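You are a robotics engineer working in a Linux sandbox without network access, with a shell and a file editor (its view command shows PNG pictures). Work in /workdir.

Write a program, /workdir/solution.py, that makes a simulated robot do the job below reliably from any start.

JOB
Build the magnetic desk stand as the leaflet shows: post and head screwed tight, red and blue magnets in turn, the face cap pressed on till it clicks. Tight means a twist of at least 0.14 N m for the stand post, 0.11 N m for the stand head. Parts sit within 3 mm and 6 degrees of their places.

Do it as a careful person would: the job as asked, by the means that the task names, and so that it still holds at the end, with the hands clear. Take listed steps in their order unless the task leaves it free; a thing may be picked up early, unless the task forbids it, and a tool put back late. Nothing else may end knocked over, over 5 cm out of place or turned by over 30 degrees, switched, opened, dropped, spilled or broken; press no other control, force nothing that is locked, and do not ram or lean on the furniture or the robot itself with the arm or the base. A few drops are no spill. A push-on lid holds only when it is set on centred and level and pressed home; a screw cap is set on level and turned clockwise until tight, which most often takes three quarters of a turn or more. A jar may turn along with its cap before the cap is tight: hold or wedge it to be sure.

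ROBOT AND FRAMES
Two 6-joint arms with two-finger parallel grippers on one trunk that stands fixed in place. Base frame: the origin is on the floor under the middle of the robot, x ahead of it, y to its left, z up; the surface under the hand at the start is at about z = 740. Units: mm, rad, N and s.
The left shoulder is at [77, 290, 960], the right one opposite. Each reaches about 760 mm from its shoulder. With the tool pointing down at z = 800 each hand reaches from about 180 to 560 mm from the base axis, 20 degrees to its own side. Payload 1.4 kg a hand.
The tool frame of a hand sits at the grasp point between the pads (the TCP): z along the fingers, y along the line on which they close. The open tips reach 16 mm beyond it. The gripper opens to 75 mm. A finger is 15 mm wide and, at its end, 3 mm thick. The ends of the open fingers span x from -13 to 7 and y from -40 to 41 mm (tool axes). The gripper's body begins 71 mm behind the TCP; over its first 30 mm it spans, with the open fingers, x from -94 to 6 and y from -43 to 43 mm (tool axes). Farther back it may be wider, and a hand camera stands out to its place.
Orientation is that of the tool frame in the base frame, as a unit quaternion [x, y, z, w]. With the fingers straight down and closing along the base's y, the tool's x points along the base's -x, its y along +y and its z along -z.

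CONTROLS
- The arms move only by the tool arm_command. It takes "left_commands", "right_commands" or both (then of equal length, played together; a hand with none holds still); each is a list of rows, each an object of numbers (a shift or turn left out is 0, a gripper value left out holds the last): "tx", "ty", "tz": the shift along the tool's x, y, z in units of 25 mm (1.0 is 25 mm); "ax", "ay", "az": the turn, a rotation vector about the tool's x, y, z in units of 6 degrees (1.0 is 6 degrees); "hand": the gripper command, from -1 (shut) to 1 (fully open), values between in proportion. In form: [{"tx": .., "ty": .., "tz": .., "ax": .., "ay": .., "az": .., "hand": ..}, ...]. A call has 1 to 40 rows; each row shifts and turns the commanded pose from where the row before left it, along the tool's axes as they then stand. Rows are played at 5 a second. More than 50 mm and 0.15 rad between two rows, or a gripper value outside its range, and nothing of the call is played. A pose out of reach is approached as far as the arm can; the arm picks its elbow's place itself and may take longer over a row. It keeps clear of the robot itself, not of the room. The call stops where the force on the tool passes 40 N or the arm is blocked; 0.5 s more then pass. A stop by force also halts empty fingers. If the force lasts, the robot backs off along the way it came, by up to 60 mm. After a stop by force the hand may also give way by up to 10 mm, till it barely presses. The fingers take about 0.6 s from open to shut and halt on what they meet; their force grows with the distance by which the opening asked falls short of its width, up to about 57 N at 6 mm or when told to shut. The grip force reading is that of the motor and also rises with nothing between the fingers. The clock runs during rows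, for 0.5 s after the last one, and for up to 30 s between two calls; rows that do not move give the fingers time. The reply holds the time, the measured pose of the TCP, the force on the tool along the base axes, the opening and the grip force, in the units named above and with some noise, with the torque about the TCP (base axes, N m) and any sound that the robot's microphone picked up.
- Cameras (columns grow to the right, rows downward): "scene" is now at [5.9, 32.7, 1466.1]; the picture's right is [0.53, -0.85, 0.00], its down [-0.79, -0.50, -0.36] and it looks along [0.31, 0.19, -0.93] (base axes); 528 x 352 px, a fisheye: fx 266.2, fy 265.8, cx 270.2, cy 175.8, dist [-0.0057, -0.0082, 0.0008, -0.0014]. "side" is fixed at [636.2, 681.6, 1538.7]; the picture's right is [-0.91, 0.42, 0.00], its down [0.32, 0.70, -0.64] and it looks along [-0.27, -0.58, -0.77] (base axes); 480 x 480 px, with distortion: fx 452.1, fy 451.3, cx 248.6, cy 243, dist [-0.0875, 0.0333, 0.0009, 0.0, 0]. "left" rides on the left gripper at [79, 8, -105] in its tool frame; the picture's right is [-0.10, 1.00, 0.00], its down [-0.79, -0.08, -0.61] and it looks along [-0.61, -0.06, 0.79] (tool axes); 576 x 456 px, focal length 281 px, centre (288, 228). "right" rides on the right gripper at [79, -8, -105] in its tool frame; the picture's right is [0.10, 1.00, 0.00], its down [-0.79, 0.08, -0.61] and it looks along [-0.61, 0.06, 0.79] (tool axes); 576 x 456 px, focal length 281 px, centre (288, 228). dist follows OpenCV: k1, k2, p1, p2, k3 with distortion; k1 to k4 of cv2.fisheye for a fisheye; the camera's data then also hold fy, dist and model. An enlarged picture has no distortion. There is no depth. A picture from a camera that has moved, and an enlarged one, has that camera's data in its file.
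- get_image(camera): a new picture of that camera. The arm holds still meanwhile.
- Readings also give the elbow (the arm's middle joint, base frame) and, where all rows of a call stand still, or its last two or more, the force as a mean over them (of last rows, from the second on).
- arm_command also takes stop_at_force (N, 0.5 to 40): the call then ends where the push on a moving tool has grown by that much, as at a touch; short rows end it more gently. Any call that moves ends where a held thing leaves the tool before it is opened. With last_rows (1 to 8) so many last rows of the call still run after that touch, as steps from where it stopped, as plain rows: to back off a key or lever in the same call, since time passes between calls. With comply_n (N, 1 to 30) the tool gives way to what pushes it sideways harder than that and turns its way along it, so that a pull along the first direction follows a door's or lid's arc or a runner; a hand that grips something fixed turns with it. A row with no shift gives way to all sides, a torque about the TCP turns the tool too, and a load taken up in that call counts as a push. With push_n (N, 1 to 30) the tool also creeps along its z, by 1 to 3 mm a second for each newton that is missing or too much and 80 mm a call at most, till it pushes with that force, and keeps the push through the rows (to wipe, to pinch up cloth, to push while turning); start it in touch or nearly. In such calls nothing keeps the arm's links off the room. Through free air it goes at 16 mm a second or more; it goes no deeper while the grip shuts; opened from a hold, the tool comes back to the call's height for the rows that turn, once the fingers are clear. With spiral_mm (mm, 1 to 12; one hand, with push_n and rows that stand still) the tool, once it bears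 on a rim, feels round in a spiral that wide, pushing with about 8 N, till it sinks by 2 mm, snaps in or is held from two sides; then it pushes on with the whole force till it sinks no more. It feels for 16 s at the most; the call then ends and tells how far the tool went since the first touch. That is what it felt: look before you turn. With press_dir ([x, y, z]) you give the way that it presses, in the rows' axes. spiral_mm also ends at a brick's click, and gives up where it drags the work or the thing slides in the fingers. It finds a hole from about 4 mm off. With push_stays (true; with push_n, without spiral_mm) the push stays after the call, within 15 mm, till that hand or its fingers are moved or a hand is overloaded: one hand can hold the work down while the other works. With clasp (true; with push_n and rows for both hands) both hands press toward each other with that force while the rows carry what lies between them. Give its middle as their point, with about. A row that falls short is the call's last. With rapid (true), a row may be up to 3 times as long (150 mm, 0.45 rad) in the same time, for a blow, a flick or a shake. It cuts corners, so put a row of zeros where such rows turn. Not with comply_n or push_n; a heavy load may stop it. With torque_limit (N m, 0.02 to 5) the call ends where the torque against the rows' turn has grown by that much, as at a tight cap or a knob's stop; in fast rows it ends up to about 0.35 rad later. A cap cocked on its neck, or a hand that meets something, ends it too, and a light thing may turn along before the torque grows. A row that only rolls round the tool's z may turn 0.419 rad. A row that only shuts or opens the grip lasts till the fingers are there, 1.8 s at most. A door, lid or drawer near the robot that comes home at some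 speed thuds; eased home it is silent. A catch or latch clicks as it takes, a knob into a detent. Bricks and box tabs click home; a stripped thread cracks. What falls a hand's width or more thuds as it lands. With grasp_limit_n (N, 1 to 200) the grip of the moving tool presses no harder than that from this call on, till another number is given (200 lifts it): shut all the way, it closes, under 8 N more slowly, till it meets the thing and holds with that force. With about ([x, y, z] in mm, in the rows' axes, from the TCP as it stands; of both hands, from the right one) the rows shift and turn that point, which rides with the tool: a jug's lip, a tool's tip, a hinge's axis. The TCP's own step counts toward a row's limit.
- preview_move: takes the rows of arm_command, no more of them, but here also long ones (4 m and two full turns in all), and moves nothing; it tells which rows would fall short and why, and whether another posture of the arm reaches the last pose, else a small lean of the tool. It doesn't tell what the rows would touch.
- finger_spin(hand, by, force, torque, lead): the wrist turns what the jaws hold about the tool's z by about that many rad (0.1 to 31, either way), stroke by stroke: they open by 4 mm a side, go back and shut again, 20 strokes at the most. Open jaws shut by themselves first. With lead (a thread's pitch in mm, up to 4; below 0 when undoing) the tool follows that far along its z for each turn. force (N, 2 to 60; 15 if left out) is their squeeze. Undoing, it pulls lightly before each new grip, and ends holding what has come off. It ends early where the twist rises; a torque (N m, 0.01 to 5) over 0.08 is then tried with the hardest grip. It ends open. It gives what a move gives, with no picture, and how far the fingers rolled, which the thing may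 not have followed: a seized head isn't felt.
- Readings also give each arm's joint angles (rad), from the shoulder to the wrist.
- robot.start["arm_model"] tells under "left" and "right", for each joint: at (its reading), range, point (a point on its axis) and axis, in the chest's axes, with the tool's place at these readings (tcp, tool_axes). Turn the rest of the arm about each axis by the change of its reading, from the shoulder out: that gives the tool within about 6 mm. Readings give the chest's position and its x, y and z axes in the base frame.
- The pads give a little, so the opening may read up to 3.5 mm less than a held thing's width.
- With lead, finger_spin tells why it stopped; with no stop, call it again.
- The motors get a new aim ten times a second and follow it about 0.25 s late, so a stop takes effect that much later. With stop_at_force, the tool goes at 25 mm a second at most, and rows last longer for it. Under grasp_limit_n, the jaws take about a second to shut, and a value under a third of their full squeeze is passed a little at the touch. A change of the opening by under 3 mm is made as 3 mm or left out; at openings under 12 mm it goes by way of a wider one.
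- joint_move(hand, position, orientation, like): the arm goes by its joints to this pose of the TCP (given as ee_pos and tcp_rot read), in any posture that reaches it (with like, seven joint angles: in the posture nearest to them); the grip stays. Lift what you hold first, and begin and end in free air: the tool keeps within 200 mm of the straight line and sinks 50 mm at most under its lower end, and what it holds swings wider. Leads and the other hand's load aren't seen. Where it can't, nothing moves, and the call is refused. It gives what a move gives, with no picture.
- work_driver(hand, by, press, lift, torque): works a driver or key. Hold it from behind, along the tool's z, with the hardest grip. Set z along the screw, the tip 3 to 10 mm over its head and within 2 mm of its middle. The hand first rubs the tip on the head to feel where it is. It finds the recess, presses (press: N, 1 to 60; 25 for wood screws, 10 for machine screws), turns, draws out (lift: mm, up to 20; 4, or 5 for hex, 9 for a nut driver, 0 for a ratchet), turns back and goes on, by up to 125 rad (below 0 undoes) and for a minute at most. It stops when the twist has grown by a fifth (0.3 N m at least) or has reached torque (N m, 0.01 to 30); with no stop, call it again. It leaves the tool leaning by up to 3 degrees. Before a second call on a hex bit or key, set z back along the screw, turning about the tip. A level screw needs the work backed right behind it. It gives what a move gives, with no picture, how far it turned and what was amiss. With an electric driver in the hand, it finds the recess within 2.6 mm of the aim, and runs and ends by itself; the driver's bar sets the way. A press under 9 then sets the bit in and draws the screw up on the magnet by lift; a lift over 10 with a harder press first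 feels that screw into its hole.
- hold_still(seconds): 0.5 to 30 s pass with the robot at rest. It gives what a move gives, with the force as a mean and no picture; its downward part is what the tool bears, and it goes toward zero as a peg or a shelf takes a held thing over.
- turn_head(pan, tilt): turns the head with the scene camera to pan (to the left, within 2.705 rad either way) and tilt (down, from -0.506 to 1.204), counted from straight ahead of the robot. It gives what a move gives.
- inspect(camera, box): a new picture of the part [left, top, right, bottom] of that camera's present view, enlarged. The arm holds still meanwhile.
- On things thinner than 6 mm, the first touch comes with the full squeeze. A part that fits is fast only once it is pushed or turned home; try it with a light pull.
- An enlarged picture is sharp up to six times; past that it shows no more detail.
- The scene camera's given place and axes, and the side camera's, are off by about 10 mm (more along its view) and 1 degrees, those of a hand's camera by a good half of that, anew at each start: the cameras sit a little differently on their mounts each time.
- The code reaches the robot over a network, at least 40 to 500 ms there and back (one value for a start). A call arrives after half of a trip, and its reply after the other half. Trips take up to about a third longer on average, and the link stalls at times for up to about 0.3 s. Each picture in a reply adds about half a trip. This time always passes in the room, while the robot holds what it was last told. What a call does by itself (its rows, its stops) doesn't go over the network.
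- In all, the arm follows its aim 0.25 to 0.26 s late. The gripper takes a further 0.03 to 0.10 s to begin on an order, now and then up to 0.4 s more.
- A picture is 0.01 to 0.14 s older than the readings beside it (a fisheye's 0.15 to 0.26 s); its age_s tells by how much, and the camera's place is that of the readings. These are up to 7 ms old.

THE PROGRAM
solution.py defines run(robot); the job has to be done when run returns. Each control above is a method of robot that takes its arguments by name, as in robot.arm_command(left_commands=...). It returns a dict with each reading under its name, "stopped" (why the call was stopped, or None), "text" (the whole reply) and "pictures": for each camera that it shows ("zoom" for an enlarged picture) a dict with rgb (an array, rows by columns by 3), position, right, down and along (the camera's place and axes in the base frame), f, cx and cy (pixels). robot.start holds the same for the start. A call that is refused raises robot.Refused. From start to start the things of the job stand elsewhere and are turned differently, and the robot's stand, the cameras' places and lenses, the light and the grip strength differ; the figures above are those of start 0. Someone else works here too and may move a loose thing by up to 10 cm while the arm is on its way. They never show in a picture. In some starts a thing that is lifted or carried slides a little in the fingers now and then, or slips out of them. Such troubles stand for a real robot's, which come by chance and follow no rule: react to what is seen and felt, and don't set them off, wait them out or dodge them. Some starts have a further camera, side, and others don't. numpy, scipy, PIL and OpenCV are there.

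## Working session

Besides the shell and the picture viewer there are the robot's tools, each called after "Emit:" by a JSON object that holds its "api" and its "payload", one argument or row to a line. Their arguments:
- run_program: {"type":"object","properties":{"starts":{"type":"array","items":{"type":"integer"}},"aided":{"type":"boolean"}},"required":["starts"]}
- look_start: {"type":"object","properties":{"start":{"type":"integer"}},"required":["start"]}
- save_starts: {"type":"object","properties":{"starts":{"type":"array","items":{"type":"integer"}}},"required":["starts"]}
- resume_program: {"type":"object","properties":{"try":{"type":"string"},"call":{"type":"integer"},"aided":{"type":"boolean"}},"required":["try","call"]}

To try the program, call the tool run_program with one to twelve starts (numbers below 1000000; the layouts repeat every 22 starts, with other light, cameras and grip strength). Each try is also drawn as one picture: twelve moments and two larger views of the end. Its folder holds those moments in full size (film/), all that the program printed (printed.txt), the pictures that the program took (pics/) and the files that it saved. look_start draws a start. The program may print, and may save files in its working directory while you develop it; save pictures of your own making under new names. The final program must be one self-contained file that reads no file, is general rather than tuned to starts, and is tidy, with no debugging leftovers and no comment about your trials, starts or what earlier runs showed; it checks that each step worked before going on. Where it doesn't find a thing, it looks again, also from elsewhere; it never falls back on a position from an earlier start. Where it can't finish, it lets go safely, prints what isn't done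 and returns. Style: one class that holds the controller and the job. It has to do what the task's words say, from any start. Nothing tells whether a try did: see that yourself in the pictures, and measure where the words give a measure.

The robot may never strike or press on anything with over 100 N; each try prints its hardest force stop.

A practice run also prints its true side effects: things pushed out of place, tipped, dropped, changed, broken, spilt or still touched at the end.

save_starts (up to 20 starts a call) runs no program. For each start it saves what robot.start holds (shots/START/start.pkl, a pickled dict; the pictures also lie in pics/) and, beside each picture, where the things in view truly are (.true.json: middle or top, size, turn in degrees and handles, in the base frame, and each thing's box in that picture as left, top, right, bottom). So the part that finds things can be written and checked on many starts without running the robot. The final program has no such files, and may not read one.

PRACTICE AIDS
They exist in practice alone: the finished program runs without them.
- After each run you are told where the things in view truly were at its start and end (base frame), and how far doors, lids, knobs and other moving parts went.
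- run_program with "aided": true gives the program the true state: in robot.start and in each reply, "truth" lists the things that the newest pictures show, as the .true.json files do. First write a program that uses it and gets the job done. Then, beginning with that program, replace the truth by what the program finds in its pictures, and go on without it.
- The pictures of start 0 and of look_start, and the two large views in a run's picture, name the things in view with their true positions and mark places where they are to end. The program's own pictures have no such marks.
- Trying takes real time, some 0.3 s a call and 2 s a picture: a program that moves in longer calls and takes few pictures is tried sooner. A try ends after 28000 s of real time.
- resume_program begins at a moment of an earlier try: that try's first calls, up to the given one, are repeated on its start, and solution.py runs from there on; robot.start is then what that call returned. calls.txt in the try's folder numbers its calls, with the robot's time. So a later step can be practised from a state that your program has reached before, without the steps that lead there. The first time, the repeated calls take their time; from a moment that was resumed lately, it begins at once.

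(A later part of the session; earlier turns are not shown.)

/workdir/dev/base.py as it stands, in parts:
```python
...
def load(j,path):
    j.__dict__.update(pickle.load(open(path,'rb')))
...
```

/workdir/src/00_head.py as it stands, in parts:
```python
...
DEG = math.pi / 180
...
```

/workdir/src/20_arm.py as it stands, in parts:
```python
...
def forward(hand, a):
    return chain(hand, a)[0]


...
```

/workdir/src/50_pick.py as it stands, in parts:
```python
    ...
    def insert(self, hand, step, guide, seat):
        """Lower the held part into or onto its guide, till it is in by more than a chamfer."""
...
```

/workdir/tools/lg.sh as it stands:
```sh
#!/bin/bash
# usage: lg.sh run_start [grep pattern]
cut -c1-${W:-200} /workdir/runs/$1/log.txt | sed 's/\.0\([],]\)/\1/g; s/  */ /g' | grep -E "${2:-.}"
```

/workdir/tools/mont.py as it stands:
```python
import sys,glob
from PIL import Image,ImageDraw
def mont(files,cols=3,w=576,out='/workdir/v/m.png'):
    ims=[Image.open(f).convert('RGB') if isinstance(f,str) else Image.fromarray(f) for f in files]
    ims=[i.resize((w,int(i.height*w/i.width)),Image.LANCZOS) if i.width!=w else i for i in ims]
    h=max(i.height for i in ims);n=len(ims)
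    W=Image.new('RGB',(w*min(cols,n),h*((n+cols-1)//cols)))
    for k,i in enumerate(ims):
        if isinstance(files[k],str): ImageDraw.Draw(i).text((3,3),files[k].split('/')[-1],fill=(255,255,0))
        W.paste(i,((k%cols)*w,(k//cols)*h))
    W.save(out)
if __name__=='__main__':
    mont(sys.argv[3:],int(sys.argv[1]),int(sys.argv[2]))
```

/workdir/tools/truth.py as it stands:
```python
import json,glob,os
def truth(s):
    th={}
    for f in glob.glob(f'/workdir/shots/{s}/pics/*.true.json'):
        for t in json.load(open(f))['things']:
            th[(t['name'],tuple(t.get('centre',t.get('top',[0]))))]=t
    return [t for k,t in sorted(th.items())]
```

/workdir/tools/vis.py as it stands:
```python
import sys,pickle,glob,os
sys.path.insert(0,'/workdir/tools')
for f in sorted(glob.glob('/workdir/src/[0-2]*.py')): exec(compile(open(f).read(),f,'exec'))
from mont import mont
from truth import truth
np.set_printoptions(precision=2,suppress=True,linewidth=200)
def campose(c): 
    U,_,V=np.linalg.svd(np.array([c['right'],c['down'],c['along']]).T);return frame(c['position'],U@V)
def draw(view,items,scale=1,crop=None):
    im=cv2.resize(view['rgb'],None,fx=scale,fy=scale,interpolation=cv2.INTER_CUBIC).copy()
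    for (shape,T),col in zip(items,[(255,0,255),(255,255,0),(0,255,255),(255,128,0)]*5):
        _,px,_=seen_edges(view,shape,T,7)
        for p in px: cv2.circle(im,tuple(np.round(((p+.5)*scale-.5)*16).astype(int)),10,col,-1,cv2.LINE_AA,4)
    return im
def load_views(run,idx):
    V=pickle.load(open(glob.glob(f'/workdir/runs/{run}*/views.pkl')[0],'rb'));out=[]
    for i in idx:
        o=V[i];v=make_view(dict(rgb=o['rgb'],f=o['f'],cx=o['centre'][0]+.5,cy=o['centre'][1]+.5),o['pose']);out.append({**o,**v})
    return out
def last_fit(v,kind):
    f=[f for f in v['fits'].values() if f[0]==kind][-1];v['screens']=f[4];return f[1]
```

```bash
cd /workdir && W=250 tools/lg.sh 029_start3 | awk '/SITS True post/{f=1} f' | head -42 | cut -c1-190; grep -n "finger_force" -r runs/029_start3/calls.txt | head -2; head -c 600 runs/029_start3/calls.txt; ls runs/029_start3
```

```text
SITS True post v77 stand 0.57 foot 0.64 post 0.83 [-0.35 0.29 -0.78 -0.13 0.05 -0. ] foot [482.82 13.82] 0.45 [([480, 0, 780], -90, 0)]
strokes 16.00 left [ 30. 35.92 -99.08]
strokes 20.00 right [ 25. 111.63 -38.37]
 screw v78 stand 0.69 foot 0.00 post 0.95 rise 49.58
 screw v79 stand 0.58 foot 0.32 post 0.96 rise 49.70
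 stroke 150 False 0.07 0.09 0.07 F [-3, -1.6, 9.8] e [-4. -0. -1.2] 0.7 left 4.4 [([480, 0, 849], 114, 0)] [([480, 0, 780], -90, 0)] # 437
 screw v80 stand 0.58 foot 0.71 post 0.96 rise 48.72
 stroke 150 False 0.04 0.06 0.06 F [-3.8, -2.2, 7.6] e [-3.4 -0.9 -7.2] 0.2 left 3.9 [([480, 0, 849], -36, 0)] [([480, 0, 780], -90, 0)] # 449
 screw v81 stand 0.58 foot 0.70 post 0.96 rise 48.22
 stroke 150 False 0.10 0.05 0.09 F [-3.4, -2.7, 7.9] e [-3.6 -1.6 -6.8] 0.4 left 3.4 [([480, -1, 848], 173, 0)] [([480, -1, 780], -90, 0)] # 459
 screw v82 stand 0.58 foot 0.74 post 0.96 rise 47.70
 trim 12 False [ -7.47 -3.65 -18.34]
 stroke 150 False 0.03 0.06 0.08 F [-4.2, -3.7, 3.5] e [ -8.5 -4.2 -21.1] -0.3 left 2.8 [([476, -4, 849], 25, 1)] [([475, -5, 781], -93, 1)] # 480
 screw v83 stand 0.58 foot 0.73 post 0.96 rise 47.24
 trim 12 False [ -8.47 -7.63 -36.93]
 stroke 150 False 0.06 0.10 0.09 F [-4.5, -2.6, 0] e [-15.4 -5.4 -35.5] 0.2 left 2.3 [([471, -7, 850], -123, 3)] [([467, -8, 783], -100, 3)] # 501
 screw v84 stand 0.55 foot 0.67 post 0.97 rise 46.76
 trim 12 False [ -9.46 -7.22 -36.97]
 stroke 150 False 0.09 0.10 0.13 F [-4.1, -2.8, 0.9] e [-19.1 -9.2 -34.5] -0.1 left 1.8 [([458, -13, 851], 89, 5)] [([452, -15, 784], -117, 5)] # 522
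 screw v85 stand 0.50 foot 0.65 post 0.97 rise 46.32
 trim 12 False [-10.34 -6.18 -33.75]
 stroke 160 False 0.00 0.06 0.09 0.11 0.15 0.11* 0.11 0.09 F [-2.7, -2.5, 10.3] e [-24.9 -9.4 -35.3] -0.3 left 1.2 [([434, -20, 849], -72, 3)] [([432, -23, 782], -132, 3)] # 550
 screw v86 stand 0.46 foot 0.45 post 0.97 rise 45.83
 trim 12 False [ -9.71 -6.51 -24.8 ]
 stroke 156 False 0.07 0.06 0.07 0.05 0.07 0.11 0.06 0.10 0.10 0.11 0.10 0.03 0.07 F [-2.4, -2.9, 11.1] e [-13.2 -7.9 -30.3] -1.0 left 0.7 [([429, -28, 846], 128, 1)] [([428, -28, 781], -138
 screw v87 stand 0.55 foot 0.63 post 0.98 rise 45.04
 trim 12 False [-3.48 -2.87 -7.25]
 stroke 156 False 0.03 0.09 0.07 0.08 0.10 0.06 0.10 0.07 0.07 0.10 0.06 0.08 0.01 F [-2, -2.1, 15.8] e [ -9.4 -6.7 -13.9] -0.2 left 0.2 [([427, -29, 845], -27, 0)] [([427, -29, 780], -139, 
 screw v88 stand 0.62 foot 0.71 post 0.97 rise 44.46
 trim 12 False [-1.32 -0.84 -6.42]
 stroke 150 False 0.06 0.04 0.06 0.06 0.04 0.05 0.09 0.08 0.13 0.25 0.17* 0.28 0.21* 0.33 0.24* 0.35 0.25* 0.37 0.24* 0.36 0.25* 0.32 0.24* 0.33 0.21* 0.27 0.19* 0.25 0.18* 0.25 0.18* F [-1.
 screw v89 stand 0.54 foot 0.68 post 0.97 rise 44.30
 trim 12 False [-4.43 -2.98 -5.8 ]
 stroke 42 True 0.35 0.25* 0.33 0.25* 0.35 0.27* 0.30 0.24* 0.33 0.24* 0.28 0.21* 0.24 0.19* 0.33 0.24* 0.35 0.27* 0.38 0.27* 0.43 0.32* F [3.3, 2, 14.4] e [ -8.4 -6.7 -12.4] 1.3 left -0.0 [
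 screw v90 stand 0.53 foot 0.68 post 0.96 rise 44.18
 see v91 head 0.90 [ 489.24 -205.14 751.64] tilt 0.32
 see v92 head 0.90 [ 489.35 -206.98 751.62] tilt 0.41
 trim 12 False [-5.46 -1.43 -4.2 ]
PICK head right cost 0.09 pitch 10 lean 0 at [ 487. -202. 752.] calls 21 open 57.50 grasp [-2.61 0. 23.02] # 773
 watch v93 head 0.91 stand 0.74 post 0.71 guide [ 0.29 0.08 -0.13] held [-2.25 1.78 22.05 1.11 -1.38 0.43] grasp [-3.22 -0.08 22.36]
 watch v94 head 0.91 stand 0.80 post 0.76 guide [ 0.22 0.16 -0.03] held [-0.48 2.07 15.72 0.78 -1.52 0.19] grasp [-3.14 -0.07 22.27]
 watch v95 head 0.91 stand 0.86 post 0.84 guide [ 0.35 0.26 -0.56] held [ 0.41 0.37 3.62 0.32 -1.86 -0.09] grasp [-3.12 -0.07 22.24]
1 5.2 s arm_command
2 7.2 s arm_command
3 8.8 s arm_command
4 12.7 s arm_command
5 13.8 s turn_head
6 14.8 s hold_still
7 14.9 s get_image
8 15.2 s inspect
9 15.2 s inspect
10 15.3 s inspect
11 28.1 s arm_command
12 30.3 s arm_command
13 31.6 s arm_command
14 31.7 s inspect
15 33.5 s arm_command
16 35.8 s arm_command
17 35.9 s inspect
18 38.5 s arm_command
19 40.2 s arm_command
20 40.3 s inspect
21 43.1 s arm_command
22 44.6 s arm_command
23 44.7 s inspect
24 48.3 s arm_command
25 48.3 s inspect
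26 51.0 s arm_command
27 53.7 s arm_command
28 53.8 s inspect
29 56.8 s arm_command
30 59.2 s arm_ccalls.txt
film
film.png
log.txt
pics
printed.txt
solution.py
state_cal.pkl
v
views.pkl
wr.pkl
```

```bash
cd /workdir && cat > /tmp/c2.py <<'E'
import pickle,sys
sys.path.insert(0,'/workdir/tools')
from vis import *
np.set_printoptions(precision=1,suppress=True,linewidth=200)
run,lo,hi=sys.argv[1],int(sys.argv[2]),int(sys.argv[3])
W=pickle.load(open(f'/workdir/runs/{run}/wr.pkl','rb'))
i0=max(i for i,w in enumerate(W) if w[5]==sys.argv[4])
for i in range(i0+lo,i0+hi):
    h,aim,a,F,M,k=W[i][:6]
    print(i,h[0],a/DEG,(aim-a)/DEG,F,'z %.1f'%forward(h,a)[2,3])
E
python3 /tmp/c2.py 029_start3 18 66 post; tools/lg.sh 029_start3 | head -40 | cut -c1-150 | grep -v "^SITS\|release"
```

```text
353 r [ 31.5  58.8  43.2  71.8  26.1 -78.8] [-0.2 -0.3 -0.4 -0.3 -0.1  0. ] [1.8, 0.4, 0.1] z 862.2
354 r [ 31.6  58.9  43.4  71.6  26.  -78.8] [-0.3 -0.3 -0.4  0.2  0.1 -0. ] [2.4, 1.6, -0.1] z 861.1
355 r [ 33.6  45.4  69.7  42.   12.7 -26.6] [ 0.1  1.6  2.3  4.  -2.5  1.4] [1.6, 1.8, 7.2] z 859.3
356 r [37.1 45.5 69.6 42.1 -9.3 23.1] [ 0.1  4.2  0.6  5.  -0.7  0.7] [-3.4, -1.7, 7.2] z 857.2
357 r [ 39.2  59.2  43.4  71.6 -22.7  76.1] [ 0.2  5.3 -1.5  3.4  0.1  0.6] [-3.8, -2.2, 7.6] z 856.6
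358 r [ 39.1  59.   43.2  71.5 -22.7  76.2] [ 0.2 -0.1 -0.   0.1  0.  -0.1] [1.6, 1.7, 4.0] z 859.3
359 r [ 39.1  59.   43.5  71.5 -22.7  76.2] [ 0.2 -0.3 -0.5  0.   0.  -0. ] [3.2, 1.9, -0.1] z 858.1
360 r [ 31.8  57.8  44.   71.8  25.4 -78.5] [-0.4  3.  -3.8  2.1  1.1 -1.4] [-4.9, -2.3, 0.9] z 866.9
361 r [ 31.7  57.8  45.2  70.5  25.4 -78.9] [-0.3 -0.3 -1.4  1.4 -0.   0.4] [0.5, 1.5, 1.0] z 861.9
362 r [ 31.7  57.4  46.3  69.5  25.4 -79. ] [-0.3  0.2 -1.3  1.  -0.   0.1] [0.7, 0.3, 1.5] z 860.8
363 r [ 33.7  44.9  70.6  41.2  12.4 -26.6] [ 0.   2.1  1.5  4.7 -2.2  1.4] [3.1, 3.1, 7.6] z 859.1
364 r [37.1 45.4 69.9 41.8 -9.3 22.9] [ 0.1  4.4  0.4  5.1 -0.7  0.9] [-2.4, -1.8, 7.7] z 857.2
365 r [ 39.2  58.8  44.1  71.1 -22.8  75.8] [ 0.1  5.7 -2.2  3.8  0.3  0.9] [-3.4, -2.7, 7.9] z 856.6
366 r [ 39.1  58.3  44.5  70.6 -23.   75.9] [ 0.2  0.2 -0.6  0.5  0.1 -0.1] [4.9, 4.8, 3.8] z 859.3
367 r [ 39.1  58.3  45.6  70.2 -23.   76. ] [ 0.2 -0.2 -1.3  0.4 -0.  -0.1] [3.3, 2.8, 0.8] z 855.0
368 r [ 31.8  57.3  45.4  70.8  25.4 -78.4] [-0.5  3.4 -5.1  3.   1.1 -1.5] [-4.7, -1.8, -1.0] z 864.7
369 r [ 31.7  57.3  47.9  69.7  24.8 -78.8] [-0.4 -0.2 -2.7  1.2  0.6  0.4] [4.4, 3.0, -0.2] z 853.5
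370 r [ 31.7  56.2  48.8  68.2  24.8 -78.8] [-0.4  0.9 -1.1  1.5  0.  -0. ] [2.1, 1.7, 0.4] z 859.3
371 r [ 31.7  56.1  48.8  67.7  24.8 -78.8] [-0.3 -0.2 -0.2  0.5 -0.   0. ] [2.3, 1.2, 0.6] z 859.8
372 r [ 31.7  55.9  49.6  67.2  25.3 -78.8] [-0.4 -0.  -1.   0.5 -0.5 -0. ] [2.8, 1.7, -0.1] z 858.6
373 r [ 31.7  54.8  51.7  66.1  25.3 -78.8] [-0.4  0.8 -2.3  1.1 -0.  -0. ] [2.9, 1.4, -0.2] z 858.6
374 r [ 31.7  53.8  53.1  64.6  25.3 -77.8] [-0.4  0.7 -1.7  1.5  0.  -1. ] [2.4, 1.2, 0.7] z 860.5
375 r [ 31.7  53.8  54.6  63.4  25.3 -77.7] [-0.4 -0.3 -1.7  1.2  0.  -0.1] [3.4, 2.1, -0.1] z 853.6
376 r [ 31.7  53.   56.4  62.   25.3 -77.7] [-0.4  0.6 -2.   1.4  0.  -0. ] [1.4, 1.0, 0.0] z 853.1
377 r [ 31.7  52.6  57.3  61.   25.3 -77.7] [-0.4  0.1 -1.2  1.  -0.   0. ] [0.8, 0.5, 0.0] z 852.1
378 r [ 31.7  52.   59.1  60.   25.3 -77.7] [-0.4  0.3 -2.   1.  -0.  -0. ] [2.5, 1.7, 0.1] z 849.2
379 r [ 31.7  51.5  60.1  58.5  25.3 -77.7] [-0.4  0.2 -1.2  1.5  0.  -0. ] [2.3, 1.0, -0.6] z 849.3
380 r [ 31.7  51.3  61.3  57.8  25.3 -77.1] [-0.4 -0.1 -1.4  0.7  0.  -0.6] [3.2, 2.0, 0.1] z 845.3
381 r [ 31.6  51.1  61.6  56.4  25.4 -76.9] [-0.3 -0.1 -0.5  1.4 -0.1 -0.2] [4.9, 1.8, 2.4] z 846.3
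382 r [ 33.5  46.2  71.6  40.9  12.3 -26.6] [ 0.2  0.8  0.6  4.9 -2.1  1.4] [4.2, 2.3, 4.1] z 843.3
383 r [36.8 46.3 71.5 41.2 -8.6 23.4] [ 0.4  3.5 -1.1  5.7 -1.4  0.4] [-0.7, -2.2, 3.7] z 841.5
384 r [ 38.8  60.   45.   71.  -21.5  76.3] [ 0.5  4.4 -2.9  3.8 -1.1  0.4] [-4.2, -3.7, 3.5] z 841.6
385 r [ 38.8  59.5  45.7  70.2 -21.5  76.6] [ 0.5  0.3 -0.9  0.8  0.  -0.2] [3.4, 2.5, 3.3] z 843.4
386 r [ 38.9  59.4  46.6  70.1 -21.5  76.6] [ 0.4 -0.2 -1.1  0.1 -0.  -0. ] [2.7, 2.2, 0.1] z 839.8
387 r [ 31.8  56.8  46.4  70.5  25.5 -78.6] [-0.5  3.6 -5.3  2.9  1.1 -1.4] [-5.1, -2.6, -0.9] z 864.7
388 r [ 31.8  56.9  48.5  69.8  24.4 -78.9] [-0.5 -0.3 -2.3  0.7  1.1  0.3] [3.2, 2.5, -0.3] z 854.2
389 r [ 31.8  55.7  50.4  68.5  24.4 -78.9] [-0.5  0.9 -2.1  1.3 -0.   0. ] [2.9, 2.8, 0.0] z 855.7
390 r [ 31.7  55.3  52.3  67.4  24.4 -78.9] [-0.4  0.1 -2.1  1.1  0.  -0. ] [2.7, 2.4, -0.6] z 850.4
391 r [ 31.7  54.8  54.3  65.6  24.4 -78.9] [-0.4  0.2 -2.2  1.8 -0.  -0. ] [3.3, 2.9, 0.3] z 845.9
392 r [ 31.7  54.4  56.5  64.   24.4 -78.1] [-0.4  0.1 -2.4  1.6  0.  -0.8] [3.2, 2.4, -0.9] z 839.2
393 r [ 31.7  54.   58.1  62.3  24.4 -78. ] [-0.4  0.2 -1.8  1.7  0.  -0.1] [3.9, 0.8, -0.2] z 835.9
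394 r [ 31.7  53.8  58.9  61.1  24.4 -78. ] [-0.4 -0.1 -1.   1.2 -0.   0. ] [2.8, 2.0, 1.1] z 833.8
395 r [ 31.7  53.3  60.6  60.2  24.4 -78. ] [-0.4  0.2 -1.9  0.9  0.   0. ] [2.6, 0.7, 0.0] z 830.3
396 r [ 31.7  52.7  61.8  58.5  24.3 -78. ] [-0.4  0.3 -1.4  1.7  0.1 -0. ] [1.9, 0.9, 0.6] z 830.0
397 r [ 31.6  52.3  63.3  57.4  24.4 -77.5] [-0.3  0.1 -1.7  1.1 -0.1 -0.5] [1.6, 1.9, -0.9] z 826.8
398 r [ 31.6  51.8  64.6  56.1  24.4 -77.4] [-0.3  0.3 -1.5  1.3  0.  -0.1] [3.6, 1.3, 1.2] z 826.3
399 r [ 31.6  51.4  65.3  55.2  24.3 -77.4] [-0.3  0.1 -1.   0.9  0.1 -0. ] [2.7, 1.0, 0.0] z 826.1
400 r [ 31.4  51.3  65.3  53.5  24.4 -77.4] [-0.1 -0.2 -0.2  1.6 -0.1  0. ] [1.6, 1.2, 1.3] z 828.0
STOCK v1 foot(480,14) cover(474,306) head(487,-202) cap(549,-275) ballast(343,147) ballast(408,148) post(513,149) ring(362,278) red(584,49) red(508,-5
CAL right 9 res [1.41 1.44 0.86 0.1 0.19 0.22] off [ 0.31 -0.2 0.26 0.67 -0.59 0.5 ] lens [ 76.53 2.06 -91.34]
CAL left 9 res [2.29 2.34 1.34 0.15 0.09 0.37] off [ 0.67 -1.09 1.51 -5.61 0.21 0.92] lens [ 83.56 11.19 -102.39]
STATE cal call 72
PICK ballast left cost 9.87 pitch 20 lean 0 at [408. 148. 752.] calls 9 open 53.50 grasp [ 5.37 -0. 22.48] # 85
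PICK ballast left cost 8.95 pitch 10 lean 0 at [343. 148. 752.] calls 10 open 53.50 grasp [ 3.3 -0. 22.93] # 118
PICK cover left cost 4.81 pitch 15 lean 0 at [474. 306. 752.] calls 10 open 23.80 grasp [ 6.29 0. 32.24] # 152
 trim 12 False [ 1.19 -0.64 5.25]
 trim 12 False [1.42 0.49 0.61]
TROUBLE the cover does not go in v52 cover 0.57 stand 0.75 foot 0.80
SETDOWN left [398.69 113.26 752. ] # 269
STOCK v54 cover(399,109) head(487,-202) cap(548,-275) post(513,149) ring(362,278) red(583,49) red(508,-57) red(402,-252) blue(432,-118) blue(334,47) b
PICK cover right cost 5.81 pitch 15 lean 0 at [400. 110. 752.] calls 15 open 24.60 grasp [ 5.99 -0. 31.21] # 296
 trim 12 False [1.09 0.73 8.03]
 trim 12 False [0.87 0.48 5.44]
PICK ring left cost 12.79 pitch 15 lean 0 at [362. 278. 751.] calls 12 open 23.00 grasp [ 3.56 0. 20.01] # 373
 see v72 post 0.47 [515.22 150.44 751.95] tilt 0.04
 see v73 post 0.67 [514.24 150.92 751.71] tilt 0.01
PICK post left cost 1.25 pitch 20 lean 0 at [513. 150. 752.] calls 11 open 18.90 grasp [18.61 -0. 60.66] # 407
 watch v74 post 0.79 stand 0.53 foot 0.61 guide [ 0.41 -0.44 -0.35] held [-3.22 1.53 18.35 -0.14 -0.5 -1.79] grasp [18.31 -0.02 60.7 ]
 watch v75 post 0.76 stand 0.52 foot 0.34 guide [ 0.18 -0.12 -0.29] held [ 2.8 -2.55 14.61 -0.79 -1.19 0.29] grasp [18.25 -0.06 60.75]
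 watch v76 post 0.84 stand 0.47 foot 0.19 guide [ 0.05 0.04 -0.59] held [-0.34 -0. -0.61 0.39 0.4 -1.32] grasp [18.21 -0.01 60.84]
strokes 16.00 left [ 30. 35.92 -99.08]
strokes 20.00 right [ 25. 111.63 -38.37]
 screw v78 stand 0.69 foot 0.00 post 0.95 rise 49.58
 screw v79 stand 0.58 foot 0.32 post 0.96 rise 49.70
 stroke 150 False 0.07 0.09 0.07 F [-3, -1.6, 9.8] e [-4. -0. -1.2] 0.7 left 4.4 [([480, 0, 849], 114, 0)] [([480, 0, 780], -90, 0)] # 437
 screw v80 stand 0.58 foot 0.71 post 0.96 rise 48.72
```

```bash
cd /workdir && ls && wc -l src/* dev/*
```

```text
__pycache__
build.sh
dev
pics
runs
shots
solution.py
src
start0
tools
v
    78 src/00_head.py
   331 src/10_geom.py
   132 src/15_parts.py
    94 src/20_arm.py
    98 src/25_find.py
   345 src/30_ctrl.py
   166 src/40_survey.py
   263 src/50_pick.py
   115 src/60_screw.py
    35 src/70_job.py
   112 dev/base.py
    25 dev/kin.py
    19 dev/mini.py
    24 dev/t1.py
    18 dev/t2.py
    12 dev/t3.py
     9 dev/t4.py
    15 dev/t5.py
    22 dev/t6.py
    56 dev/t7.py
    39 dev/t8.py
    25 dev/t9.py
    23 dev/t_survey.py
  2056 total
```

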